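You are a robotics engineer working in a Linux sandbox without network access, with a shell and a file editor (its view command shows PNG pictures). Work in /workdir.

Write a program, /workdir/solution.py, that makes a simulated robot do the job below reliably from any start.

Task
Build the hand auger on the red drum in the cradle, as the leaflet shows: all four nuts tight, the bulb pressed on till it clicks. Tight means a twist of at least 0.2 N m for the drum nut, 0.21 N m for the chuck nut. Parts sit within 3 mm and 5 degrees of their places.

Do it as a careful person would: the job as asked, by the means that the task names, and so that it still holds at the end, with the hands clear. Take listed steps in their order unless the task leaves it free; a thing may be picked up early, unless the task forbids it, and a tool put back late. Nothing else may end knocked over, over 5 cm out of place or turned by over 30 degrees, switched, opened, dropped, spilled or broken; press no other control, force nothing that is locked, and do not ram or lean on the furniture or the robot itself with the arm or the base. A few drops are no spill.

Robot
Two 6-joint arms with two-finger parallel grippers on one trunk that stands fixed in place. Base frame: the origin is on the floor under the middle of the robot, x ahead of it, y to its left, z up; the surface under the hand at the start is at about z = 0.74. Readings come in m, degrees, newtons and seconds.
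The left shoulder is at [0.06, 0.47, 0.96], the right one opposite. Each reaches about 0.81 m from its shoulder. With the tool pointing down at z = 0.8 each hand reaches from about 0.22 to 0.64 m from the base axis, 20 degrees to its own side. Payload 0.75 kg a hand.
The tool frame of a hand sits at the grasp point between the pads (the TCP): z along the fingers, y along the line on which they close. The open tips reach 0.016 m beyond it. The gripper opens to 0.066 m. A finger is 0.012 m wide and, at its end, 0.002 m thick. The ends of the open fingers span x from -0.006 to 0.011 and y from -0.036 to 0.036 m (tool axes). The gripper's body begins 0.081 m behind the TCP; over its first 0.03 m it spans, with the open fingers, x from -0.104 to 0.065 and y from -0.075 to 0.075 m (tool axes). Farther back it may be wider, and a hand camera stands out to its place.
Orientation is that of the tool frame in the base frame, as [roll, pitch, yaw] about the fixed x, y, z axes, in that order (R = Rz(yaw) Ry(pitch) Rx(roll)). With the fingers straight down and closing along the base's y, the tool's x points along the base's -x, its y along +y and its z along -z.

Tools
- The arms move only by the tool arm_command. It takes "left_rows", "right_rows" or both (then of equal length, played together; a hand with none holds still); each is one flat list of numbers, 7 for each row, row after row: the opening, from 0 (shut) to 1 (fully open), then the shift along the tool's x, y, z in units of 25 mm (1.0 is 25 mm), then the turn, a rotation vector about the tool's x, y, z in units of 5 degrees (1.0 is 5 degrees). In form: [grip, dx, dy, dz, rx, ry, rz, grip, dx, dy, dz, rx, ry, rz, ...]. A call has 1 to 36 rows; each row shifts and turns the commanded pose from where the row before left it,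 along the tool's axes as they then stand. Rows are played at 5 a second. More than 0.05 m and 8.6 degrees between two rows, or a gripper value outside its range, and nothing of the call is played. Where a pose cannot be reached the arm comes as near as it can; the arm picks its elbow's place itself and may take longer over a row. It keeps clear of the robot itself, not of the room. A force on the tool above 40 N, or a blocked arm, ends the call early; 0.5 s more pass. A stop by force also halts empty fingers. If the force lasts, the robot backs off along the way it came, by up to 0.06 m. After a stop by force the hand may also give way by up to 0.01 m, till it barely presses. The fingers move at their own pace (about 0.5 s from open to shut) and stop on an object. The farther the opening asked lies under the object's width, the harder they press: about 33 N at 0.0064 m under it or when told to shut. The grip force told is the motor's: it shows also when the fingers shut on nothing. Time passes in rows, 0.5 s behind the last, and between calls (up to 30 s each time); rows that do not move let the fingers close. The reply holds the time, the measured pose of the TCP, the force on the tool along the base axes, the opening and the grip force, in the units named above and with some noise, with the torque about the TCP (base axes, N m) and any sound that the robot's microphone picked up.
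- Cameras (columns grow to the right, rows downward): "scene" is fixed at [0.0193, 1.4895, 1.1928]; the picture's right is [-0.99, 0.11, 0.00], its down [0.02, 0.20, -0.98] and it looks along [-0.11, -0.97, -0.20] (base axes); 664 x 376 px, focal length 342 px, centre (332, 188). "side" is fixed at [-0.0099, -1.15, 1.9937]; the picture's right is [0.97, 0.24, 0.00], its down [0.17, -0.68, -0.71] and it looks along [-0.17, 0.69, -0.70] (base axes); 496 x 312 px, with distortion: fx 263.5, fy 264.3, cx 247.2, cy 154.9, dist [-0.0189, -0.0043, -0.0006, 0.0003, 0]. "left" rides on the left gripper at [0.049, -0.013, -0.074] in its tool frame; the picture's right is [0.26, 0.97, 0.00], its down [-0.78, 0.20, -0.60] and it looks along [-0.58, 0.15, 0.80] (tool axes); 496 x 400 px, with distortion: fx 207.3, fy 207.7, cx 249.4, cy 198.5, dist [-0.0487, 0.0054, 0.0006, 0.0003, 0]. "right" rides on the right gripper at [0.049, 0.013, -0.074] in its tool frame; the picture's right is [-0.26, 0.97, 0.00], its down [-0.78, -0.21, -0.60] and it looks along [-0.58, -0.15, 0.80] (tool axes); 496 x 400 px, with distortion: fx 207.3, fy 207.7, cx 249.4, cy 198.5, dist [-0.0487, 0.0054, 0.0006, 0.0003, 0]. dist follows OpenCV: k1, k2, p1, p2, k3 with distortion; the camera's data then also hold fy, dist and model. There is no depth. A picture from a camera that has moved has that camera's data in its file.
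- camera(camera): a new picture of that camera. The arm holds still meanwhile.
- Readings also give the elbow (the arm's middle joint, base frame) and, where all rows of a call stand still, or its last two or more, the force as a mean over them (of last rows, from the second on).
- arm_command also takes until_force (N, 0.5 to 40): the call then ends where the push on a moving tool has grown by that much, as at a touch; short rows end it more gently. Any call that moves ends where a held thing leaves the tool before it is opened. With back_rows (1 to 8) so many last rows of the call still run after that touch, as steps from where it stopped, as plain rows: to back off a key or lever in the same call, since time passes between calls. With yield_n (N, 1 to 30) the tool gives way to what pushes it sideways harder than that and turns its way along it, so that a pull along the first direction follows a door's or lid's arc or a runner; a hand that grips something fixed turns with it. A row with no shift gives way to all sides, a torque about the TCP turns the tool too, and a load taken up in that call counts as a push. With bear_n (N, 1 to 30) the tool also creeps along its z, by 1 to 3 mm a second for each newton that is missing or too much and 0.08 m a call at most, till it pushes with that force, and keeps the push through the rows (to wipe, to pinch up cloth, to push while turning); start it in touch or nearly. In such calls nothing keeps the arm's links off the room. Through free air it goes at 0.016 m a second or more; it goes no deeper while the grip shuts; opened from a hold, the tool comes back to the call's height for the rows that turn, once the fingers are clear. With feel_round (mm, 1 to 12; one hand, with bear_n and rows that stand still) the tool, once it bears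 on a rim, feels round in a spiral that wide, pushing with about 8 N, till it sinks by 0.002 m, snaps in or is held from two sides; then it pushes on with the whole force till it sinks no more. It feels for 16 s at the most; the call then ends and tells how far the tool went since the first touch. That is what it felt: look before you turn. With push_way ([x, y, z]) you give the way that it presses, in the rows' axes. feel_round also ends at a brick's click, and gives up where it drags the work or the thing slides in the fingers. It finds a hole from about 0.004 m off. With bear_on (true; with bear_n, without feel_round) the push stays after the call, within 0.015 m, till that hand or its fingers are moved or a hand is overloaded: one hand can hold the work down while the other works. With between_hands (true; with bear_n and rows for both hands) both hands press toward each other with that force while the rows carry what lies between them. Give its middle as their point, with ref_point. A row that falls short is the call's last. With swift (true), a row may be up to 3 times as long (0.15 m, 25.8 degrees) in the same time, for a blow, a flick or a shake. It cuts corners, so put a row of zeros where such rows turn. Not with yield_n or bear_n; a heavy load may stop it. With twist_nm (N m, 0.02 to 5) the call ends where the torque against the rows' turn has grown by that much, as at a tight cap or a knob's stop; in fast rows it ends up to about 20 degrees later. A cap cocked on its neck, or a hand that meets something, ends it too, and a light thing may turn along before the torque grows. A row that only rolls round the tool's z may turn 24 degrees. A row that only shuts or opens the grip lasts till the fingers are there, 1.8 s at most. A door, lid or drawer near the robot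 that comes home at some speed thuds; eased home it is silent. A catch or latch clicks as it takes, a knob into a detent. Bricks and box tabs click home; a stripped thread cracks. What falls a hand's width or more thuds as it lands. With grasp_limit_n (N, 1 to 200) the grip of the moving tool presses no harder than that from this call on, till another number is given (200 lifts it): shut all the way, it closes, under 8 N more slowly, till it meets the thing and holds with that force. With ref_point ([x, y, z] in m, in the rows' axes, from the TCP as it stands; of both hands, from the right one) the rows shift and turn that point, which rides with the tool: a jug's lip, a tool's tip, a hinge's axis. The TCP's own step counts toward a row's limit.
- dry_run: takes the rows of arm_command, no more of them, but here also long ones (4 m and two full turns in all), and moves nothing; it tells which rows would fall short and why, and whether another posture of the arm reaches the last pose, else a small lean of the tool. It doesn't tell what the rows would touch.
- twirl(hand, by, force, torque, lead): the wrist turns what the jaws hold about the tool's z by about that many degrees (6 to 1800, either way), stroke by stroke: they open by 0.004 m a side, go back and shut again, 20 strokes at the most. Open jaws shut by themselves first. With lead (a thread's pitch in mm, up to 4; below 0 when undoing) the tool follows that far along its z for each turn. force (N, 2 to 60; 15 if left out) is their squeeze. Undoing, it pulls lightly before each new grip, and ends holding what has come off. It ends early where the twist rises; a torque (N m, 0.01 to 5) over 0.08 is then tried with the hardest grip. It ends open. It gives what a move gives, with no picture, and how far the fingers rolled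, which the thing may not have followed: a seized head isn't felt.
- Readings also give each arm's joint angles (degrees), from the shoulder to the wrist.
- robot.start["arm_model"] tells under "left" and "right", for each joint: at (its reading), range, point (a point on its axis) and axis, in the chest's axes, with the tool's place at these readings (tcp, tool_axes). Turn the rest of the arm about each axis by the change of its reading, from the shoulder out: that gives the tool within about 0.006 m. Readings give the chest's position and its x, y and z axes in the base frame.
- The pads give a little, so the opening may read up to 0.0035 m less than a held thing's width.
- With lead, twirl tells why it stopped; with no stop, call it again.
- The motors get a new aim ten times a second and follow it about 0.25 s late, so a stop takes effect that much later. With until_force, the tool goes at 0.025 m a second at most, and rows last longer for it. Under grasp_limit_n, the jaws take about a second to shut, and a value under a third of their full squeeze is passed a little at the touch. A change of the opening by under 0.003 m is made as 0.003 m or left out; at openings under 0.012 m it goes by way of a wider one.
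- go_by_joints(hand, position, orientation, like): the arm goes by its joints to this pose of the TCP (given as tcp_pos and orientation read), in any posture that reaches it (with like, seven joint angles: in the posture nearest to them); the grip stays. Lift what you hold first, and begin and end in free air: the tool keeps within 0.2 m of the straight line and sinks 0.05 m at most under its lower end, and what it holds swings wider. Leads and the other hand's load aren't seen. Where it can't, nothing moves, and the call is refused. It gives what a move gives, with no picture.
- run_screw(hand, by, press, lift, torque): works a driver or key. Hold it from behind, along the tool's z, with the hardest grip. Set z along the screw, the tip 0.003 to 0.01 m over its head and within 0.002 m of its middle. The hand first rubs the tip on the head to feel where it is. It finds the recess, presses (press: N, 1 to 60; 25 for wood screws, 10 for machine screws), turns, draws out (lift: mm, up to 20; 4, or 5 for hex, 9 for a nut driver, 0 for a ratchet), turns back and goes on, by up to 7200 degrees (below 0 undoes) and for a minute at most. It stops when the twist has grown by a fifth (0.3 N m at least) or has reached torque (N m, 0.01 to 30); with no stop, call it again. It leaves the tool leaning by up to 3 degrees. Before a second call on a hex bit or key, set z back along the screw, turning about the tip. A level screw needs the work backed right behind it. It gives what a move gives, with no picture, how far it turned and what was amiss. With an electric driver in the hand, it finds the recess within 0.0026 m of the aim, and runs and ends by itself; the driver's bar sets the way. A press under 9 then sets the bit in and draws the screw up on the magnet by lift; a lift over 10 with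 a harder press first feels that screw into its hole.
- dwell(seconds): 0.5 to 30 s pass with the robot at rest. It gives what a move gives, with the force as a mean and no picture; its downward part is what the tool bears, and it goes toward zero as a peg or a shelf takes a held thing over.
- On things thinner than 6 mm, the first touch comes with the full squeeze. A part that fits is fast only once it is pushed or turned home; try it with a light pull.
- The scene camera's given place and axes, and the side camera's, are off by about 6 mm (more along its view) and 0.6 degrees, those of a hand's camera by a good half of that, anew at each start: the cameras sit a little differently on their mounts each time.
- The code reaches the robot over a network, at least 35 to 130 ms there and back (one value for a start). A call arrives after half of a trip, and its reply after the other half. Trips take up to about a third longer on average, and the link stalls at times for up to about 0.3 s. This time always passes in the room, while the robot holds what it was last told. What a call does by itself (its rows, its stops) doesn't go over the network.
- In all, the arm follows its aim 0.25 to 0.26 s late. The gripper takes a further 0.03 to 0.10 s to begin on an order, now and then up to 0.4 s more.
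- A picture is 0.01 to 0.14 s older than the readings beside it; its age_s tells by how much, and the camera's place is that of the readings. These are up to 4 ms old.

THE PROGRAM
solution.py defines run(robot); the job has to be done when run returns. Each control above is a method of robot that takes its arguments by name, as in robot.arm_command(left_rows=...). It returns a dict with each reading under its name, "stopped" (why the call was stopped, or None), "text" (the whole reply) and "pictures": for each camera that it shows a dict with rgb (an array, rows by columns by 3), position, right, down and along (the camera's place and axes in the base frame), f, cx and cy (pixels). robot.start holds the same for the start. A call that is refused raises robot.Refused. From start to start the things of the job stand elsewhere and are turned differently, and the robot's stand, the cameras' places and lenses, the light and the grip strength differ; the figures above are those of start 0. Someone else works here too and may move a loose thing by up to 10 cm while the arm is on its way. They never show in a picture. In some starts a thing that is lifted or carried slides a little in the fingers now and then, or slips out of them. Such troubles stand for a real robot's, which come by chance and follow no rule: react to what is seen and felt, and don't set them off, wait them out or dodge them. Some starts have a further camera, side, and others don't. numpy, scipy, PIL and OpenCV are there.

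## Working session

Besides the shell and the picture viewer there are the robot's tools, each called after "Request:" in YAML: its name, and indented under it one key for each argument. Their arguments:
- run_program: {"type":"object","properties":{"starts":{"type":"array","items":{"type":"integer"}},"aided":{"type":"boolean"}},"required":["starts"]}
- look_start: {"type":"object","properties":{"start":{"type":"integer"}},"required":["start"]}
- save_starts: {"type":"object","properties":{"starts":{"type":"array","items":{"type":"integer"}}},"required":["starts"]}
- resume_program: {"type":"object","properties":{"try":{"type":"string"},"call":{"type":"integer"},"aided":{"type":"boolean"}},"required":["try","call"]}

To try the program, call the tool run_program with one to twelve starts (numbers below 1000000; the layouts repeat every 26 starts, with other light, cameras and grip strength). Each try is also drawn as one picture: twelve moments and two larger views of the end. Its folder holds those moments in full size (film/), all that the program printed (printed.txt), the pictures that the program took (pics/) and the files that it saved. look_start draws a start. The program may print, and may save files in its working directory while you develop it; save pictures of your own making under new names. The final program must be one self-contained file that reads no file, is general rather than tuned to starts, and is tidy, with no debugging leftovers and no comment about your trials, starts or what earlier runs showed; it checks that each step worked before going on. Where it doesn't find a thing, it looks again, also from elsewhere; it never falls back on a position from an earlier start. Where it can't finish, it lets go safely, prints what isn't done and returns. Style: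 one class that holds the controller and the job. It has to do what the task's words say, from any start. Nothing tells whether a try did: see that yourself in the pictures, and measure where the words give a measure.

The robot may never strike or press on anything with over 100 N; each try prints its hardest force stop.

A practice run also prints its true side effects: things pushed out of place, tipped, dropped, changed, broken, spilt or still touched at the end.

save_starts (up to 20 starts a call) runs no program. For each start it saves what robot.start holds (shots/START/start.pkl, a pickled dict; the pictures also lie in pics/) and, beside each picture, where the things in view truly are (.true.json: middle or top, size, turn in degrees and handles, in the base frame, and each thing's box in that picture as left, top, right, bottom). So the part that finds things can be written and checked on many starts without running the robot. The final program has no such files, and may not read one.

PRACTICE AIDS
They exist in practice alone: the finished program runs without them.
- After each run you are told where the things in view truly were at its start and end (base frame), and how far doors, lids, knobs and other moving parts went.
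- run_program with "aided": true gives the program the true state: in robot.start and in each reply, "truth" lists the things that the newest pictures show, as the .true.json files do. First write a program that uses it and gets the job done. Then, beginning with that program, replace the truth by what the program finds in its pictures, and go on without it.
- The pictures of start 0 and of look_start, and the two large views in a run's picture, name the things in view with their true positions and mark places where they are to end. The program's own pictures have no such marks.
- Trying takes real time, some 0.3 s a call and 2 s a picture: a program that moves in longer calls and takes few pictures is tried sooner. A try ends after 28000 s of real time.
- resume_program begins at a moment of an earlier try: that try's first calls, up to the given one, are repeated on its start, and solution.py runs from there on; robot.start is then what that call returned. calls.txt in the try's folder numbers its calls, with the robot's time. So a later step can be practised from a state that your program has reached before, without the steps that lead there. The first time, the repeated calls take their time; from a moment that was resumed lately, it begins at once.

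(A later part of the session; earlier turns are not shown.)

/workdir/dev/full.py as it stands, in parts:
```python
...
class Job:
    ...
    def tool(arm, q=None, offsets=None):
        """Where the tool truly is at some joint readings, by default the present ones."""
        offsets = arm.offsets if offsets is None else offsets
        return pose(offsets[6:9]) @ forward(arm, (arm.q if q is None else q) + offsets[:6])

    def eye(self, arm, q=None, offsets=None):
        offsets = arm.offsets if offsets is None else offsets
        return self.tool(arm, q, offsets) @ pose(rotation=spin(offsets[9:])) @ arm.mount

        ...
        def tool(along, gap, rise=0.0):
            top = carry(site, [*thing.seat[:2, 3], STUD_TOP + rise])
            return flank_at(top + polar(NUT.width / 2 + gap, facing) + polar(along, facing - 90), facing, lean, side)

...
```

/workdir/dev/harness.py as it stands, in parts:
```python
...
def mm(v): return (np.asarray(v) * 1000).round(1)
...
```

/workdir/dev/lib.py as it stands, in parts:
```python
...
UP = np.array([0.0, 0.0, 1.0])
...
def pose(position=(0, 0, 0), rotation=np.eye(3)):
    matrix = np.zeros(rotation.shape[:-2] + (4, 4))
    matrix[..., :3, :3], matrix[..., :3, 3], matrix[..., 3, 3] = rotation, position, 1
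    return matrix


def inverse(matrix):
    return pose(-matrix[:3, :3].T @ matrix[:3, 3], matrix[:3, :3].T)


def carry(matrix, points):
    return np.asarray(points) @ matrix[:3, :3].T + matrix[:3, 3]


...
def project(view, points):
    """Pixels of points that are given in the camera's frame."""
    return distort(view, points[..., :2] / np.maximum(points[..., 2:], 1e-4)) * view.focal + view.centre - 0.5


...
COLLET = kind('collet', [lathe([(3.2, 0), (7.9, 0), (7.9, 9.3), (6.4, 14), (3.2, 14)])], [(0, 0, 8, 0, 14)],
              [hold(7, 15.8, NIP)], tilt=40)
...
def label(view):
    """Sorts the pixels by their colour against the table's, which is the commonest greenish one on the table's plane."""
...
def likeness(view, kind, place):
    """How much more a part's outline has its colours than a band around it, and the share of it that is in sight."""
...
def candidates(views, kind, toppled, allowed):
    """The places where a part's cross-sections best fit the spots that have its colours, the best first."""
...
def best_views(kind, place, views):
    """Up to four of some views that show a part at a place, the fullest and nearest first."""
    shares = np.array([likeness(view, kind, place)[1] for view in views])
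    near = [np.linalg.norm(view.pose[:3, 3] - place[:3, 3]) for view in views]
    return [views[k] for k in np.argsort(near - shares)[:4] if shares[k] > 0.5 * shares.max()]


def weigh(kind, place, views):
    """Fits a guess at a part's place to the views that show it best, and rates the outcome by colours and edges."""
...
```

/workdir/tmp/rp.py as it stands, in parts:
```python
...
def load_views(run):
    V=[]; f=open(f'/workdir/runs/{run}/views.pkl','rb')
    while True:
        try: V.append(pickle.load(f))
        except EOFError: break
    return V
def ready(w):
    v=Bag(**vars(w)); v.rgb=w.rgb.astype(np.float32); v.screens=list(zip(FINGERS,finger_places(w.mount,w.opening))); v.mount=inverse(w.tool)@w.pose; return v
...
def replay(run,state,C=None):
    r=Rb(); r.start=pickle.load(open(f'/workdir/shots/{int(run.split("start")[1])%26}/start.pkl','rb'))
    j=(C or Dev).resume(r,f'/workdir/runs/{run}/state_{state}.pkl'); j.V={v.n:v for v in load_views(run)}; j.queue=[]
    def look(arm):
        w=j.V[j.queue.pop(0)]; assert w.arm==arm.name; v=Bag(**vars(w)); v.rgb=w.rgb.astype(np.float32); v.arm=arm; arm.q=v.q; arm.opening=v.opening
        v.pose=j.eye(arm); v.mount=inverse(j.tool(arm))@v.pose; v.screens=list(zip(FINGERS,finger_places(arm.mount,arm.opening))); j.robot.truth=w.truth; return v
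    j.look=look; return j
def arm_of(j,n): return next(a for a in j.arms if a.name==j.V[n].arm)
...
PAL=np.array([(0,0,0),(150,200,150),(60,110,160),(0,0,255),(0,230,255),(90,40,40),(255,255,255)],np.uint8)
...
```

```bash
cd /workdir; cat dev/job_4.py; cat dev/scan.py
```

```text
    # ------------------------------------------------------------ finding things

    def sweep(self, shift):
        """Pictures of the whole table from well above everything."""
        views, space = [], self.space()
        for arm in self.arms:
            for x, y, tilt in ((0.5, 0.34, 15), (0.49, 0.11, 18), (0.4, 0.09, 0), (0.28, 0.09, 0), (0.28, 0.34, 0), (0.4, 0.34, 0)):
                tools = np.array([pose([x - back, (y + shift) * arm.side, z], attitude(0, tilt))
                                  for z in (1.0, 1.03, 1.06) for back in (0, 0.02, 0.04)])
                costs = strain(backward(arm, pose(-arm.offsets[6:9]) @ tools) - arm.offsets[:6])
                fit_for_use = (costs < 2) & (self.room(arm, tools, hand_points(arm.side, OPENING), space) > 0.025)
                if fit_for_use.any():
                    views.append(self.look_from(arm, tools[fit_for_use.argmax()]))
        return views

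    def find_drum(self, views):
        """Tells the drum from the other red things, and takes the views that show it as its first sightings."""
        best = 0.55, None
        for view in views:
            label(view)
        for place in candidates(views, DRUM, False, True)[:3]:
            for view in best_views(DRUM, place, views)[:2]:
                found = sight(view, DRUM.shape, inverse(view.pose) @ place, 40, range(-60, 60, 6))
                if found.score > best[0] and abs((view.pose @ found.place)[2, 3] - RIM) < 0.03:
                    best = found.score, view.pose @ found.place
        if best[1] is not None:
            self.drum.place = pose([*best[1][:2, 3], RIM], turn('z', wrap(heading(best[1][:3, 0]), 120)))
            for view in views:
                if likeness(view, DRUM, self.drum.place)[1] > 0.6:
                    self.sight_drum(view, 40, range(-12, 13, 4))

    def spot(self, kind, views, allowed):
        """The best rated place of a part of some kind, standing or lying."""
        best = Bag(rating=0.0)
        for toppled in (False, True) if kind.posts[0, 2] < 0.02 else (False,):
            for place in candidates(views, kind, toppled, allowed)[:3 if toppled or kind.period else 6]:
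                raised = self.boards[tuple(np.searchsorted(GRID[k][:-1], place[k, 3]) for k in (0, 1))]
                best = max(best, weigh(kind, pose(UP * (BOARD - TABLE) * raised) @ place, views), key=lambda found: found.rating)
        return best

    def locate(self, views):
        """Finds the table, the loose parts and the clutter in some views; tells the parts about which it is in doubt."""
        for view in views:
            view.pose = self.eye(view.arm, view.q)
            label(view)
        self.table, self.boards = table_top(votes(views, TABLE + 0.004))
        fixed, doubtful = [thing for thing in self.things if thing.seat is not None], []
        allowed = self.table & (stamp(bare_space(), posts_of(DRUM, self.drum.place))[..., 2] > 0) & (abs(SPOTS[..., 1]) < 0.6)
        for view, thing in product(views, fixed):
            blank(view, thing.kind, thing.place)
        for thing in sorted((part for part in self.parts if part.seat is None), key=lambda part: -part.kind.bulk):
            found = self.spot(thing.kind, views, allowed)
            thing.place, thing.rating = found.place if found.rating > 0.4 else None, found.rating
            doubtful += [thing] * int(found.rating < 0.54)
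            for view in views if thing.place is not None else ():
                blank(view, thing.kind, thing.place)
        taken = stamp(bare_space(), np.vstack([posts_of(thing.kind, thing.place) for thing in self.things]))[..., :8].min(2) < 0.006
        self.clutter = clutter_of(views, self.table & ~taken, self.boards & ~taken)
        return doubtful

    def survey(self, wanted, views=()):
        """Looks over the table, again from elsewhere as long as one of some parts is in doubt."""
        views = list(views) or self.sweep(0)
        for shift in (0.08, -0.05, None):
            doubtful = self.locate(views)
            if shift is None or not any(thing is other for thing, other in product(wanted, doubtful)):
                return
            views += self.sweep(shift)

    def close_views(self, thing):
        """Two pictures of a loose part from close by, along clear lines of sight."""
        height, space, views = thing.kind.posts[:, 4].max(), self.space(), []
        middle = carry(thing.place, thing.kind.posts[:, :3].mean(0) * [1, 1, 0] + UP * 0.3 * height)
        spot, others = np.array([-0.02, 0, 0.05 + thing.kind.bulk + 0.25 * height + 0.02]), self.space([thing])
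        for arm in sorted(self.arms, key=lambda arm: np.linalg.norm(arm.shoulder - middle)):
            for swing, tilt in ((-30, 25), (30, 25), (0, 10), (-30, 45), (30, 45), (0, -15), (-65, 35), (65, 35), (0, 55)):
                tool = self.vantage(arm, middle, swing, tilt, 0, spot, space)
                if tool is not None and gaps(others, np.linspace(carry(tool, arm.mount[:3, 3]), middle, 20)[:-2]).min() > MM:
                    views.append(self.look_from(arm, tool))
                    label(views[-1])
                if len(views) == 2:
                    return views
        return views

    def find(self, thing):
        """Fits the places of a loose part and its neighbours from close by; if it is gone, the table is surveyed anew."""
        for _ in range(3):
            if thing.place is None:
                self.survey([thing])
            if thing.place is None:
                break
            views = self.close_views(thing)
            for other in (other for other in self.things if other is not thing):
                if other.seat is None and apart(other.place, thing.place)[0] < 0.08 + other.kind.bulk:
                    found = weigh(other.kind, other.place, views)
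                    other.place = found.place if found.rating > 0.55 else other.place
                for view in views:
                    blank(view, other.kind, other.place)
            near = np.linalg.norm(SPOTS[..., :2] - thing.place[:2, 3], axis=2) < 0.02 + thing.kind.bulk
            found = max(weigh(thing.kind, thing.place, views), self.spot(thing.kind, views, near), key=lambda found: found.rating)
            thing.place, thing.rating = found.place if found.rating > thing.kind.least else None, found.rating
            if thing.place is not None:
                return
        raise Trouble(f'the {thing.kind.name} is not to be seen')


# ---------------------------------------------------------------- what lies on the table

HIDDEN, BARE, WOOD, RED, BRASS, DARK, LIGHT = range(7)
COLOURS = {name: np.array(weights, np.float32) for names, weights in [
    (('drum', 'cover'), (0, 0, 0, 1, 0, 0, 0)), (('coil', 'grip', 'nut'), (0, 0, 0, 0, 0, 1, 0.45)),
    (('collet',), (0, 0, 0.6, 0.3, 1, 0.25, 0)), (('ring', 'chuck'), (0, 0, 0, 0, 0, 0.2, 1)),
    (('bulb',), (0, 0, 0, 0, 0, 0.6, 1))] for name in names}
BOARD = 0.749
SPOTS = np.stack(np.meshgrid(GRID[0], GRID[1], [np.float32(0)], indexing='ij'), -1)[:, :, 0]


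def label(view):
    """Sorts the pixels by their colour against the table's, which is the commonest greenish one on the table's plane."""
    logs = np.log(cv2.GaussianBlur(view.rgb, (0, 0), 0.8) + 6)
    tones = np.dstack([logs.mean(2), logs[..., 0] - logs[..., 1], logs[..., 2] - logs[..., 1]])
    rows, columns = np.mgrid[2:len(logs):4, 2:logs.shape[1]:4]
    rays = rays_of(view, np.c_[columns.ravel(), rows.ravel()])
    hidden = (np.isfinite(depth_of(view.screens, rays)) | (rays[:, 1] > 0.5)).reshape(rows.shape)
    hidden = cv2.dilate(hidden.astype(np.uint8), np.ones((5, 5)))
    rays = rays @ view.pose[:3, :3].T
    feet = view.pose[:3, 3] + rays * (TABLE - view.pose[2, 3]) / np.minimum(rays[:, 2:], -1e-6)
    some = tones[rows, columns][(hidden == 0) & (abs(feet[:, :2] - [0.47, 0]) < [0.22, 0.36]).all(1).reshape(rows.shape)]
    some = some[(abs(some[:, 1:] + 0.08) < 0.17).all(1)]
    table = np.array([5, -0.08, -0.08])
    if len(some) > 20:
        table = np.median(some[np.argsort(some[:, 1:].sum(1) - 0.05 * some[:, 0])[:len(some) // 3]], 0)
    for radius in (0.03, 0.03, 0.03):
        near = some[np.linalg.norm(some[:, 1:] - table[1:], axis=1) < radius]
        table = np.median(near, 0) if len(near) > 20 else table
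    light, red, blue = np.moveaxis(tones - table, 2, 0)
    rough = np.hypot(cv2.Sobel(light, -1, 1, 0), cv2.Sobel(light, -1, 0, 1)) / 8
    tint = np.hypot(*(cv2.GaussianBlur(cast, (0, 0), 1) for cast in (red, blue)))
    view.labels = np.select(
        [cv2.resize(hidden, logs.shape[1::-1], interpolation=cv2.INTER_NEAREST) > 0, red > 0.55, blue < -0.22 - 0.5 * red,
         (red > 0.17) & (blue < -0.09), light < -0.72, (red + blue > 0.05) & (red - blue < 0.12) | (tint < 0.1) & (rough > 0.08)],
        [HIDDEN, RED, BRASS, WOOD, DARK, LIGHT], BARE).astype(np.uint8)


def votes(views, height):
    """How many of the views see each spot of a level with each label."""
    counts = np.zeros(SPOTS.shape[:2] + (7,), np.float32)
    for view in views:
        points = carry(inverse(view.pose).astype(np.float32), SPOTS + np.float32([0, 0, height]))
        pixels = np.where(points[..., 2:] > 0.4 * np.linalg.norm(points, axis=2, keepdims=True), project(view, points), -9)
        counts += np.eye(7, dtype=np.float32)[cv2.remap(view.labels, pixels.astype(np.float32), None, cv2.INTER_NEAREST)]
    counts[..., HIDDEN] = 0
    return counts


def silhouette(view, kind, place):
    """The window of a picture that holds a part, and the part's pixels in it; None if it is out of view."""
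    seen = inverse(view.pose) @ place
    points = carry(seen, post_points(kind.posts))
    corners = project(view, points[points[:, 2] > 0.4 * np.linalg.norm(points, axis=1)])
    if len(corners):
        low, high = np.maximum(corners.min(0) - 8, 0).astype(int), np.minimum(corners.max(0) + 8, view.labels.shape[::-1]).astype(int)
        stride = 1 + (high - low).max() // 70
        if (high - low).min() > 8:
            window = slice(low[1], high[1], stride), slice(low[0], high[0], stride)
            rows, columns = np.mgrid[window]
            hits = np.isfinite(depth_of([(kind.shape, seen)], rays_of(view, np.c_[columns.ravel(), rows.ravel()])))
            return Bag(window=window, inside=hits.reshape(rows.shape).astype(np.uint8), stride=stride)
    return None


def grown(shown, pixels):
    size = 2 * int(np.ceil(pixels / shown.stride)) + 1
    return cv2.dilate(shown.inside, cv2.getStructuringElement(cv2.MORPH_ELLIPSE, (size, size))) > 0


def likeness(view, kind, place):
    """How much more a part's outline has its colours than a band around it, and the share of it that is in sight."""
    shown = silhouette(view, kind, place)
    if shown is None:
        return 0.0, 0.0
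    labels = view.labels[shown.window]
    inside, band = labels[(shown.inside > 0) & (labels != HIDDEN)], labels[grown(shown, 5) & ~grown(shown, 2) & (labels != HIDDEN)]
    if len(inside) < 12 or len(band) < 6:
        return 0.0, 0.0
    edge = np.r_[shown.inside[[0, -1]].ravel(), shown.inside[:, [0, -1]].ravel()].mean()
    share = len(inside) / shown.inside.sum() * max(1 - 4 * edge, 0)
    return COLOURS[kind.name][inside].mean() - COLOURS[kind.name][band].mean(), share


def blank(view, kind, place):
    """Hides the pixels that a part accounts for."""
    shown = silhouette(view, kind, place)
    if shown:
        box = tuple(slice(part.start, part.stop) for part in shown.window)
        labels = view.labels[box]
        covered = cv2.resize(grown(shown, 2.5).astype(np.uint8), labels.shape[::-1], interpolation=cv2.INTER_NEAREST) > 0
        labels[covered & ((COLOURS[kind.name][labels] > 0.4) | (labels == LIGHT))] = HIDDEN


def rests(kind, toppled):
    """The poses in which a part stands, or else may lie, on a level at the origin."""
    if not toppled:
        return [pose(rotation=turn('z', yaw)) for yaw in np.arange(0, kind.period or 1, 10)]
    top = kind.posts[:, 4].max()
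    if kind is GRIP:
        ways = [turn('z', yaw) @ turn('x', roll) for yaw in range(0, 360, 10) for roll in (90, -90, 180)]
    else:
        ways = [turn('z', yaw) @ turn('y', 76 if kind is BULB else 90) for yaw in range(0, 360, 30)] + [turn('x', 180)]
    return [pose(-(way @ UP * top / 2) * [1, 1, 0] - UP * (post_points(kind.posts) @ way[2]).min(), way) for way in ways]


def within(shape, points):
    """Which points lie in a shape."""
    inside = np.zeros(len(points), bool)
    for solid in shape:
        if solid.outline is None:
            inside |= (points @ solid.planes[:, :3].T + solid.planes[:, 3] < 0).all(1)
            continue
        radii, heights = np.linalg.norm((points - solid.at)[:, :2], axis=1), points[:, 2] - solid.at[2]
        crossed = [((z0 > heights) != (z1 > heights)) & (radii < r0 + (heights - z0) * (r1 - r0) / (z1 - z0))
                   for (r0, z0), (r1, z1) in zip(solid.outline, np.roll(solid.outline, -1, 0)) if z0 != z1]
        inside |= np.sum(crossed, 0) % 2 > 0
    return inside


def candidates(views, kind, toppled, allowed):
    """The places where a part's cross-sections best fit the spots that have its colours, the best first."""
    levels, scores, foot = {}, [], RIM if kind is DRUM else TABLE
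    poses, points = rests(kind, toppled), post_points(kind.posts)
    reach = int(np.linalg.norm(points[:, :2], axis=1).max() / GRID_STEP) + (12 if toppled else 5)
    cells = np.mgrid[-reach:reach + 1, -reach:reach + 1, :1][..., 0].reshape(3, -1).T * GRID_STEP
    for rest in poses:
        top = min(carry(rest, points)[:, 2].max(), 0.046)
        scores.append(0)
        for height in (-0.0175, -0.003) if kind is DRUM else (0.003, 0.003 * (top // 0.006), 0.003 * (top // 0.0035)):
            if height not in levels:
                counts = votes(views, foot + height)
                levels[height] = (counts @ np.sqrt(COLOURS[kind.name]) / (counts.sum(2) + 0.3)) ** 2
            inside = within(kind.shape, carry(inverse(rest), cells + UP * height)).reshape(2 * reach + 1, -1)
            if inside.any():
                band = (distance_transform_edt(~inside) < 3.2) & ~inside
                scores[-1] += cv2.filter2D(levels[height], -1, inside / inside.sum() - band / band.sum()) * allowed
    best, way = np.max(scores, 0), np.argmax(scores, 0)
    peaks = np.argwhere((best == cv2.dilate(best, np.ones((7, 7)))) & (best > max(0.3 * best.max(), 0.06)))
    peaks = sorted(map(tuple, peaks), key=lambda peak: -best[peak])
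    return [pose(SPOTS[peak] + UP * foot) @ poses[way[peak]] for peak in peaks]


def refine(kind, place, views, reach):
    """Fits a resting thing's place, which may be off by some reach, to the edges in some views."""
    anchor, spread = UP * kind.posts[0, 3:].mean(), np.array([4, 4, 3]) * MM
    normal, offset = np.diag(1 / spread ** 2), np.zeros(3)
    for view in views:
        seen = inverse(view.pose) @ place
        edges, middle = contour(view, kind.shape, seen, view.screens), carry(seen, anchor)
        if len(edges.local) > 10:
            scale = view.focal[0] / np.linalg.norm(middle)
            ray = view.pose[:3, :3] @ rays_of(view, project(view, middle) + best_shift(view, edges, max(4, int(reach * scale)))[0])
            across = (np.eye(3) - np.outer(ray, ray)) * scale ** 2
            normal += across
            offset += across @ (view.pose[:3, 3] - carry(place, anchor))

    def moved(x):
        return nudged(place @ pose(anchor), x) @ pose(-anchor)

    lean = 0.3 if upright(place) else 3
    found = fit(lambda x: [(view, kind.shape, inverse(view.pose) @ moved(x), view.screens) for view in views],
                [*spread, lean, lean, 0.001 if abs(place[2, 2]) > 0.95 and not kind.period else 4 + 2 * lean],
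                (4, 3, 2, 1.5, 1.5), np.r_[np.linalg.solve(normal, offset), 0, 0, 0])
    found.place = moved(found.x)
    return found


def best_views(kind, place, views):
    """Up to four of some views that show a part at a place, the fullest and nearest first."""
    shares = np.array([likeness(view, kind, place)[1] for view in views])
    near = [np.linalg.norm(view.pose[:3, 3] - place[:3, 3]) for view in views]
    return [views[k] for k in np.argsort(near - shares)[:4] if shares[k] > 0.5 * shares.max()]


def weigh(kind, place, views):
    """Fits a guess at a part's place to the views that show it best, and rates the outcome by colours and edges."""
    views = best_views(kind, place, views)
    if not views:
        return Bag(rating=0.0, place=place)
    if kind.period:
        middle = pose(carry(place, kind.posts[:, :3].mean(0) * [1, 1, 0]))
        guesses = [middle @ pose(rotation=turn('z', yaw)) @ inverse(middle) @ place
                   for yaw in (range(-60, 60, 6) if kind is COVER else range(-18, 19, 6))]
        place = max(guesses, key=lambda guess: sum(
            best_shift(view, contour(view, kind.shape, inverse(view.pose) @ guess, view.screens, 4), 20)[1] for view in views[:2]))
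    found = refine(kind, place, views, 0.03 if kind.bulk > 0.03 else 0.007)
    colours, shares = np.array([likeness(view, kind, found.place) for view in views]).T
    found.colour = colours @ shares / (shares.sum() + 0.02)
    found.rating = (found.colour + found.score) / 2 - 0.05 * (not upright(place)) - 0.1 * (place[2, 2] < -0.5)
    return found


def table_top(counts):
    """The spots within the table's outline, and those on a board."""
    seen = counts.sum(2) + 0.3
    bare = cv2.morphologyEx((counts[..., BARE] / seen > 0.6).astype(np.uint8), cv2.MORPH_OPEN, np.ones((5, 5)))
    count, pieces, stats, _ = cv2.connectedComponentsWithStats(bare)
    near = np.bincount(pieces[(abs(SPOTS[..., :2] - [0.47, 0]) < [0.2, 0.3]).all(2)], minlength=count)
    bare &= near[pieces] > 0
    wood = (counts[..., WOOD] / seen > 0.6).astype(np.uint8)
    boards = cv2.findContours(cv2.morphologyEx(wood, cv2.MORPH_OPEN, np.ones((7, 7))), cv2.RETR_EXTERNAL, cv2.CHAIN_APPROX_SIMPLE)[0]
    table = cv2.fillConvexPoly(np.zeros_like(bare), cv2.convexHull(cv2.findNonZero(bare)), 1) if bare.any() else bare
    return table > 0, (cv2.fillPoly(np.zeros_like(bare), [cv2.convexHull(board) for board in boards], 1) > 0) & (table > 0)


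def clutter_of(views, allowed, boards):
    """A grid of distances from the boards and from whatever else the views cannot see past; that is taken to taper upward."""
    solid, tops = allowed.copy(), np.zeros(allowed.shape, np.float32)
    for height in TABLE + np.arange(0.008, 0.1, 0.008):
        counts = votes(views, height)
        solid &= counts[..., RED:].sum(2) > 5 * counts[..., BARE:RED].sum(2) + 1
        tops[solid] = height + 0.006 if height < TABLE + 0.09 else 1.05
    solid = cv2.morphologyEx((tops > 0).astype(np.uint8), cv2.MORPH_OPEN, np.ones((2, 2))) > 0
    tops = np.maximum(np.minimum(tops, TABLE + 0.035 + 1.3 * GRID_STEP * distance_transform_edt(solid)) * solid, BOARD * boards)
    space = bare_space()
    for top in np.r_[BOARD, TABLE + np.arange(0.014, 0.06, 0.008), TABLE + np.arange(0.07, 0.3, 0.025)]:
        if (tops >= top - 0.004).any():
            aside = (distance_transform_edt(tops < top - 0.004) - 0.5) * GRID_STEP
            np.minimum(space, np.maximum(aside[..., None], GRID[2] - top).astype(np.float32), out=space)
    return space
```

```bash
cd /workdir; python - <<'E'
exec(open('/workdir/tmp/rp.py').read())
V={v.n:v for v in load_views('050_start71')}
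ns=[n for n in V if 639<n<660]; print(ns)
out=[]
for n in ns[:4]:
    v=ready(V[n]); p=[p for k,p in V[n].things if k=='collet'][0]; print(mm(p[:3,3]),p[:3,2].round(2))
    px=project(v,carry(inverse(v.pose)@p,UP*.007)).astype(int); r=30
    im=V[n].rgb[max(px[1]-r,0):px[1]+r,max(px[0]-r,0):px[0]+r]; out.append(cv2.resize(im[...,::-1],(300,300),interpolation=cv2.INTER_CUBIC))
cv2.imwrite('/workdir/tmp/v.png',np.vstack([np.hstack(out),np.hstack([cv2.resize(V[n].rgb[...,::-1],(600,484)) for n in ns[:2]])]))
E
cat dev/space.py dev/sight.py
```

```text
[642, 644, 649, 651, 656, 658]
[ 735.7 -551.1  748. ] [ 1.   -0.   -0.01]
[ 735.7 -551.1  748. ] [ 1.   -0.   -0.01]
[ 737.6 -550.9  749.3] [ 1.   -0.01 -0.02]
[ 737.6 -550.9  749.3] [ 1.   -0.01 -0.02]


# ---------------------------------------------------------------- room

GRID_STEP, FAR = 0.004, 0.07
GRID = [np.arange(low, high, GRID_STEP, dtype=np.float32) for low, high in ((0.1, 0.86), (-0.7, 0.7), (0.736, 1.06))]
TABLE = 0.740


def bare_space():
    """Distances, up to FAR, from the robot's stand."""
    return np.repeat(np.minimum(np.maximum(GRID[0][:, None, None] - 0.165, GRID[2] - 0.9), FAR), len(GRID[1]), 1)


def stamp(space, posts):
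    """Puts upright cylinders (x, y, radius, foot, top) into a grid of distances."""
    for x, y, radius, foot, top in posts:
        spans = (x - radius, x + radius), (y - radius, y + radius), (foot, top)
        box = tuple(slice(*np.searchsorted(line, (low - FAR, high + FAR))) for line, (low, high) in zip(GRID, spans))
        xs, ys, zs = (line[part] for line, part in zip(GRID, box))
        radial, upright = np.hypot(xs[:, None, None] - x, ys[:, None] - y) - radius, np.maximum(zs - top, foot - zs)
        np.minimum(space[box], np.maximum(radial.astype(np.float32), upright.astype(np.float32)), out=space[box])
    return space


def gaps(space, points):
    """How far each point is from what stands on the table."""
    cells = (points.reshape(-1, 3) - [line[0] for line in GRID]) / GRID_STEP
    return map_coordinates(space, cells.T, order=1, mode='nearest').reshape(points.shape[:-1])


def clearance(space, places, points):
    """How far some points stay from everything, the table included, at each of some places."""
    points = points @ places[:, :3, :3].transpose(0, 2, 1) + places[:, None, :3, 3]
    return np.minimum(gaps(space, points), points[..., 2] - TABLE).min(1)


def aimed(view, place, shift):
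    """A pose swung about the camera so that it moves by some pixels in the picture."""
    middle = place[:3, 3]
    axis = np.cross(unit(middle), rays_of(view, project(view, middle) + shift))
    return pose(rotation=spin(np.degrees(axis))) @ place


def edge_score(view, edges):
    if edges.outer.sum() < 8:
        return 0.0
    offset, trust = match_edges(view, edges, 2)
    return (trust * (abs(offset) < 1.5))[edges.outer].mean()


def sight(view, shape, place, reach, yaws=(0,)):
    """A large thing's pose in the camera's frame, from a guess that may be off by reach pixels and by one of some yaws."""
    edges = contour(view, shape, place, view.screens, 5)
    if len(edges.local) < 20:
        return Bag(score=0.0)
    place = aimed(view, place, best_shift(view, edges, reach)[0])
    spread = [0.01, 0.01, 0.015, 4, 4, 4]
    for reaches in ((6, 4), (4, 3, 2, 1.5, 1.5)):
        turned = [place @ pose(rotation=turn('z', yaw)) for yaw in yaws]
        place = max(turned, key=lambda guess: edge_score(view, contour(view, shape, guess, view.screens, 4)))
        found = fit(lambda x: [(view, shape, nudged(place, x), view.screens)], spread, reaches)
        found.place = place = nudged(place, found.x)
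    return found
```

View /workdir/tmp/v.png

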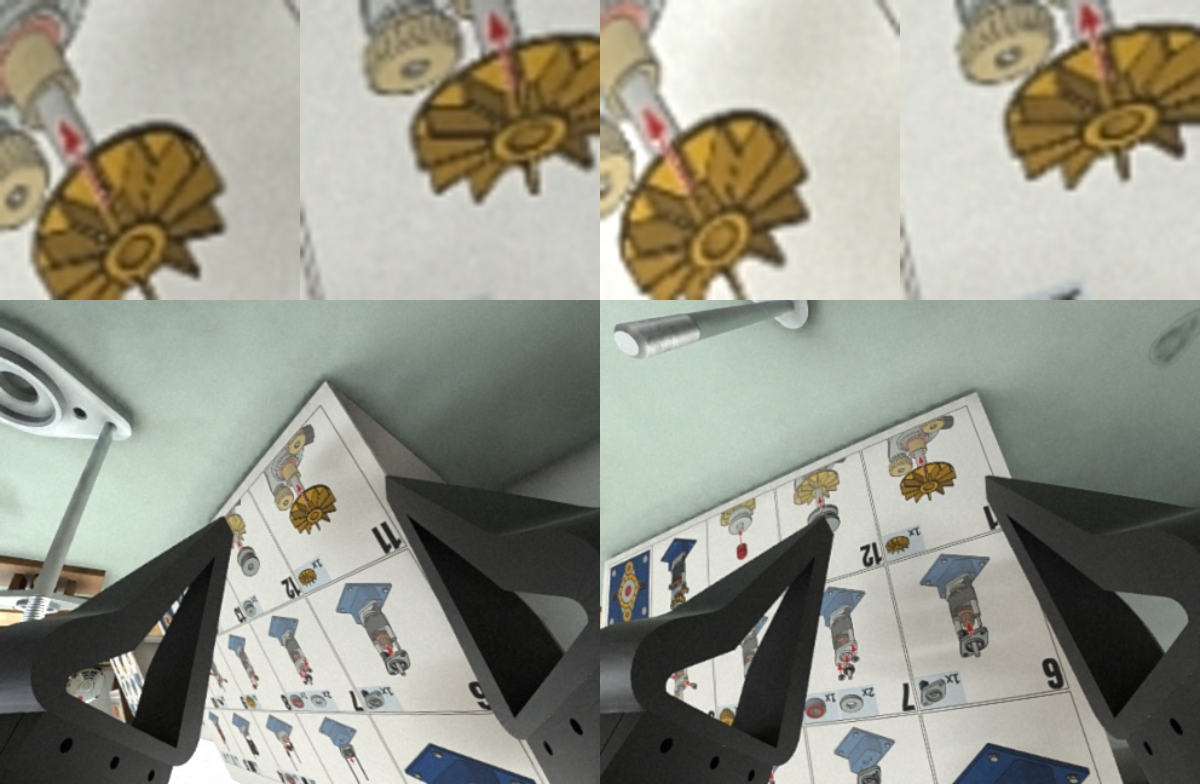

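```bash
cd /workdir; grep -h "locate" runs/050_start71/out.txt | sed -E 's/.*(collet[^|]*)\|.*/\1/'; python - <<'E'
exec(open('/workdir/tmp/rp.py').read())
j=replay('050_start71','00'); V=load_views('050_start71')
views=[]
for w in V:
    if w.n<150 and abs(w.opening-.066)<.002 and w.tool[2,2]<-.9 and w.tool[2,3]>.97:
        v=ready(w); v.arm=arm_of(j,w.n); v.pose=j.eye(v.arm,v.q); label(v); views.append(v)
print([v.n for v in views])
p=pose([.431,-.26,.749]); f=weigh(COLLET,p,views); print(f.rating,f.colour,f.scores,mm(f.place[:3,3]))
out=[];out2=[]
for v in best_views(COLLET,p,views):
    px=project(v,carry(inverse(v.pose)@f.place,UP*.007)).astype(int); r=25
    sl=(slice(max(px[1]-r,0),px[1]+r),slice(max(px[0]-r,0),px[0]+r))
    out.append(cv2.resize(v.rgb[sl].astype(np.uint8)[...,::-1],(250,250),interpolation=cv2.INTER_CUBIC)); out2.append(cv2.resize(PAL[v.labels[sl]],(250,250),interpolation=cv2.INTER_NEAREST))
    print(likeness(v,COLLET,f.place))
cv2.imwrite('/workdir/tmp/v.png',np.vstack([np.hstack(out),np.hstack(out2)]))
print([mm(c[:3,3]).tolist() for c in candidates(views,COLLET,False,j.table)[:10]])
E
```

```text
collet 0.64 e[ 4. -0. -5.] 
collet 0.65 up90 e[ 337. -304.   -7.] 
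[21, 23, 25, 27, 29, 31, 34, 36, 38, 40, 42, 44, 46, 52, 55, 61]
0.7143021017152591 0.541572914218271 [np.float64(0.72), np.float64(0.9942853569984436), np.float64(0.9468085106382979)] [ 433.7 -256.8  751.4]
(np.float32(0.56018245), np.float64(1.0))
(np.float32(0.4921769), np.float64(1.0))
(np.float32(0.58319086), np.float64(1.0))
[[436.0, -260.0, 740.0], [316.0, -132.0, 740.0], [332.0, -288.0, 740.0], [440.0, -564.0, 740.0], [440.0, -400.0, 740.0], [416.0, -124.0, 740.0], [508.0, -68.0, 740.0], [440.0, -536.0, 740.0], [440.0, -592.0, 740.0], [368.0, -596.0, 740.0]]
```

View /workdir/tmp/v.png

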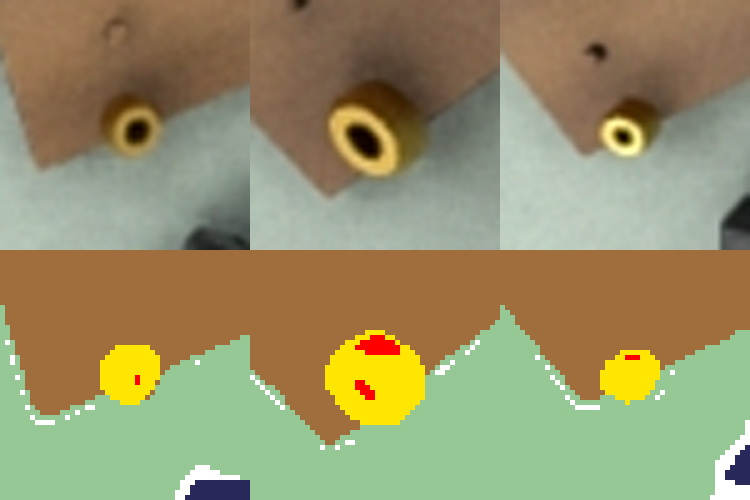

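```bash
cd /workdir; for s in 63 66 69 70 71 73 74 75 76; do tail -1 runs/050_start$s/out.txt; done; cat tmp/gm.py | head -30; cat tmp/odd.py; grep -h "] find" runs/0[45]*/out.txt | sed -E 's/.*find (\w+) moved (\[[^]]*\]|False) ([0-9.]+).*/\1 \3/' | sort | awk '{a[$1]=a[$1]" "$2} END{for(k in a){n=split(a[k],v," "); print k,n,v[1],v[2],v[3],v[4],v[int(n/4)],v[int(n/2)]}}'; python tmp/odd.py | cut -c1-200
```

```text
[956 2110s 2885 186] end MB 489
[983 2177s 3041 196] end MB 515
[779 1800s 2426 199] end MB 483
[1309 3279s 5535 235] end MB 466
[661 1529s 2062 149] end MB 467
[1182 2562s 3541 196] end MB 497
[1071 2264s 3145 186] end MB 474
[966 2052s 2936 184] end MB 487
[1007 2090s 3057 177] end MB 470
exec(open('/workdir/tmp/rp.py').read())
def world(L):
    r=Rb(); r.start=pickle.load(open(f'/workdir/shots/{L}/start.pkl','rb')); j=Job(r); j.clutter=bare_space(); T=[t for t in truth(L) if t['name'] in NAMES]
    used=[]
    j.drum.place=place_of(next(t for t in T if t['name']=='auger drum'))
    for p in j.parts:
        t=next((t for t in T if NAMES[t['name']] is p.kind and not any(t is u for u in used)),None)
        if t: used.append(t); p.place=place_of(t)
    return j
if __name__=='__main__':
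  for L,kind,at in ((1,NUT,(.648,.072)),(4,RING,(.604,.096))):
    j=world(L); th=min((t for t in j.parts if t.kind is kind),key=lambda t:np.hypot(*(t.place[:2,3]-at))); sp=j.space([th]); print(L,th.place[:3,3],j.drum.place[:3,3])
    for dx in (.02,.01,0,-.01,-.02,-.03):
        print('%+.0f'%(dx*1000),' '.join('%5.1f'%min(j.table_costs(w,pose([dx,dy,0])@th.place,USUAL,sp).min() for w in kind.holds) for dy in np.arange(.06,-.061,-.01)))
exec(open('/workdir/tmp/rp.py').read())
for i in range(26):
    V=load_views(rundir(i).split('/')[-1]); T=union([v.truth for v in V])
    P=[t for t in T if t['name'] in NAMES]
    print(i,' '.join(f"{NAMES[t['name']].name}({t['centre'][0]*1000:.0f},{t['centre'][1]*1000:.0f})"+(f"[tilt{t['tilt']} z{t['centre'][2]}]" if t['tilt']>3 else '')+(f"[z{t['foot_top_z'][0]}]" if t['tilt']<=3 and t['foot_top_z'][0]>.743 and NAMES[t['name']] is not DRUM else '') for t in P))
[80 2 145s 152s    145s
[71 3 127s 129s 143s   127s
[53 1 103s     
[129 1 248s     
[54 2 107s 108s    107s
[270 1 475s     
[252 1 508s     
[207 1 395s     
[166 1 314s     
[148 1 275s     
[975 1 1681s     
[82 1 142s     
[73 1 132s     
[46 1 98s     
[429 1 858s     
[185 1 413s     
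[158 1 285s     
nut 77 0.55 0.57 0.57 0.57 0.77 0.82
[74 2 140s 143s    140s
[290 1 544s     
[281 1 535s     
[263 1 499s     
[254 1 556s     
[245 1 465s     
[195 1 348s     
[186 1 348s     
[168 1 298s     
[93 1 156s     
[756 1 1418s     
[75 1 133s     
[603 1 1117s     
[350 1 695s     
[282 1 516s     
[228 1 439s     
[169 1 301s     
[120 1 228s     
collet 23 0.49 0.5 0.55 0.56 0.62 0.84
chuck 19 0.46 0.51 0.51 0.52 0.52 0.59
[76 2 136s 146s    136s
[495 1 919s     
[49 1 96s     
[459 1 885s     
[274 1 488s     
[229 1 412s     
[188 1 392s     
ring 26 0.48 0.55 0.62 0.66 0.67 0.71
bulb 16 0.7 0.71 0.72 0.73 0.73 0.78
[95 1 177s     
[86 1 147s     
[68 1 125s     
[478 1 888s     
[239 1 558s     
[189 1 338s     
[140 2 250s 259s    250s
[131 2 225s 235s    225s
[96 1 180s     
[87 1 162s     
[78 1 141s     
[380 1 738s     
[132 1 242s     
[79 1 145s     
[422 1 828s     
[318 1 646s     
[286 1 530s     
[151 2 263s 299s    263s
[89 1 167s     
[450 1 894s     
[287 1 555s     
[278 1 502s     
[220 1 451s     
[125 1 234s     
[50 3 106s 99s 99s   106s
[297 1 562s     
[212 1 439s     
[203 1 364s     
cover 27 0.88 0.89 0.9 0.9 0.9 0.92
coil 34 0.53 0.55 0.56 0.56 0.57 0.61
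[51 1 101s     
[384 1 754s     
[357 1 709s     
[204 1 369s     
[190 1 423s     
[145 1 274s     
[118 2 210s 211s    210s
[109 1 197s     
grip 34 0.63 0.63 0.64 0.65 0.69 0.73
[61 1 116s     
[52 3 101s 102s 106s   101s
[480 1 951s     
[349 1 684s     
[182 1 326s     
[173 1 310s     
[164 1 366s     
0 coil(625,358) cover(421,311) ring(614,204) grip(591,-93) collet(393,27) nut(321,-46) nut(661,-163) nut(530,-211) chuck(319,-193) bulb(412,-236) drum(538,100)
1 coil(616,353) cover(421,361) ring(462,-199) grip(592,-63) collet(543,-157) nut(648,72) nut(391,-172) nut(336,-197) chuck(406,197) bulb(396,95) drum(538,150)
2 coil(640,359) cover(421,311) ring(393,120) grip(537,-121) collet(356,19) nut(405,4) nut(402,59) nut(457,-246) chuck(545,-257) bulb(362,-251) drum(537,100)
3 coil(584,179) cover(349,228) ring(615,-79) grip(594,-179) collet(341,-49) nut(337,66) nut(353,-201)[tilt4 z0.757] nut(468,-320) chuck(484,-237) bulb(485,-150) drum(488,0)
4 coil(582,264) cover(404,321) grip(603,-148) collet(360,114) nut(396,63) nut(333,-176)[tilt15 z0.749] nut(313,-113) chuck(306,-43) bulb(501,-148) drum(538,100) ring(604,96)
5 coil(529,358) cover(330,414) ring(499,17) grip(571,177) collet(297,1) nut(312,96) nut(286,-140) chuck(499,-168) bulb(384,22)[z0.749] drum(437,150) nut(278,218)
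6 coil(581,463) cover(371,411) ring(620,252) grip(553,-77) collet(288,107) nut(303,190) nut(363,156) chuck(393,-144) drum(488,200) nut(633,175) bulb(480,53)
7 coil(584,302) cover(369,315) ring(627,87) grip(565,-82) collet(361,58) nut(308,137) nut(656,-111) nut(465,-65) chuck(312,-55)[z0.749] bulb(345,5) drum(487,100)
8 coil(567,314) cover(339,320) ring(322,149) grip(636,67) collet(438,-256)[tilt90 z0.748] nut(305,-239) nut(421,-199)[z0.749] nut(347,88) chuck(560,-65) bulb(642,-48) drum(488,100)
9 coil(573,381) cover(363,387) ring(503,257) grip(551,-72) collet(312,201) nut(307,138) nut(299,-44)[z0.749] nut(458,40) chuck(325,63) bulb(276,85) coil(496,421) drum(488,150)
10 coil(579,143) cover(363,145) ring(594,-119) grip(565,-301) collet(299,-381)[tilt90 z0.748] nut(279,-113) nut(465,-340) nut(317,-42) chuck(472,-281) bulb(356,-451) drum(488,-100)
11 coil(557,374) cover(359,418) ring(616,114) grip(552,-105) nut(377,153) nut(285,-121) nut(459,-41) chuck(299,184) bulb(503,50) drum(487,200) collet(603,210)
12 coil(570,310) cover(381,344) ring(468,-25) grip(619,134) collet(462,-123) nut(346,125) nut(293,-230) nut(468,-25)[tilt77 z0.752] chuck(311,-77)[z0.749] bulb(285,129) drum(488,100)
13 coil(579,308) cover(357,276) ring(303,36) grip(623,-241) collet(369,23) nut(464,-152)[z0.749] nut(498,-315) nut(602,-102) chuck(291,-266) bulb(307,-178) drum(488,50)
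14 coil(631,380) cover(444,430) ring(613,98) grip(635,-46) collet(535,-158) nut(303,-22) nut(394,55)[z0.749] nut(449,-159) chuck(391,185) bulb(662,242) drum(538,200)
15 coil(575,281) cover(356,376) ring(534,-85) grip(699,-129) collet(562,-208) nut(374,76) nut(325,105) chuck(366,164) bulb(613,62) drum(487,100) nut(528,-21)
16 coil(611,325) cover(404,257) ring(343,63) grip(544,-124) collet(328,-145) nut(419,-148)[z0.749] nut(385,-295) nut(583,-243) chuck(420,34) bulb(384,130) drum(537,50)
17 coil(606,293) cover(403,356) ring(354,179) grip(635,-116) collet(521,-69) nut(354,21) nut(523,-147) nut(379,98) chuck(661,121) bulb(365,-250) drum(538,100)
18 coil(563,362) cover(373,396) ring(339,218) grip(613,206) collet(567,-27) nut(278,60) nut(353,-194) chuck(519,12) bulb(270,-88) drum(487,150) nut(448,0)
19 coil(564,251) cover(372,220) ring(523,105) grip(511,-195) nut(601,-134) nut(369,-9) nut(267,-290) chuck(617,-257) bulb(318,-359) drum(487,0) collet(431,-260)[z0.749]
20 coil(542,186) cover(338,220) ring(578,-315) grip(513,-165) collet(702,-265) nut(425,-172) nut(391,-332) chuck(283,-344) bulb(322,-73) drum(488,0) nut(352,64)
21 coil(578,294) cover(359,271) ring(553,154) grip(616,-114) collet(493,-239) nut(503,-133) nut(379,39) nut(366,-26) chuck(334,-303) bulb(310,-117) drum(538,50)
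22 coil(615,335) cover(398,361) ring(512,-19) grip(621,-141) collet(393,195) nut(362,66) nut(424,-197) nut(362,-199) chuck(550,-131) bulb(323,-82) drum(538,150)
23 coil(563,284) cover(373,236) ring(607,-166) grip(540,-282) collet(364,51) nut(536,-112) nut(464,-173) nut(406,-286) chuck(350,108) bulb(325,6) drum(488,50)
24 coil(554,212) cover(343,231) ring(350,61) grip(482,-181) collet(461,-323) nut(359,-227)[z0.749] nut(616,-74) nut(345,-342) chuck(286,-40) bulb(365,-69) drum(488,0)
25 coil(674,179) cover(484,197) ring(405,1) grip(723,-228) collet(478,-65) nut(617,-267) nut(458,56) chuck(549,-240)[tilt90 z0.756] bulb(433,-355) drum(588,0) nut(477,-20)
```

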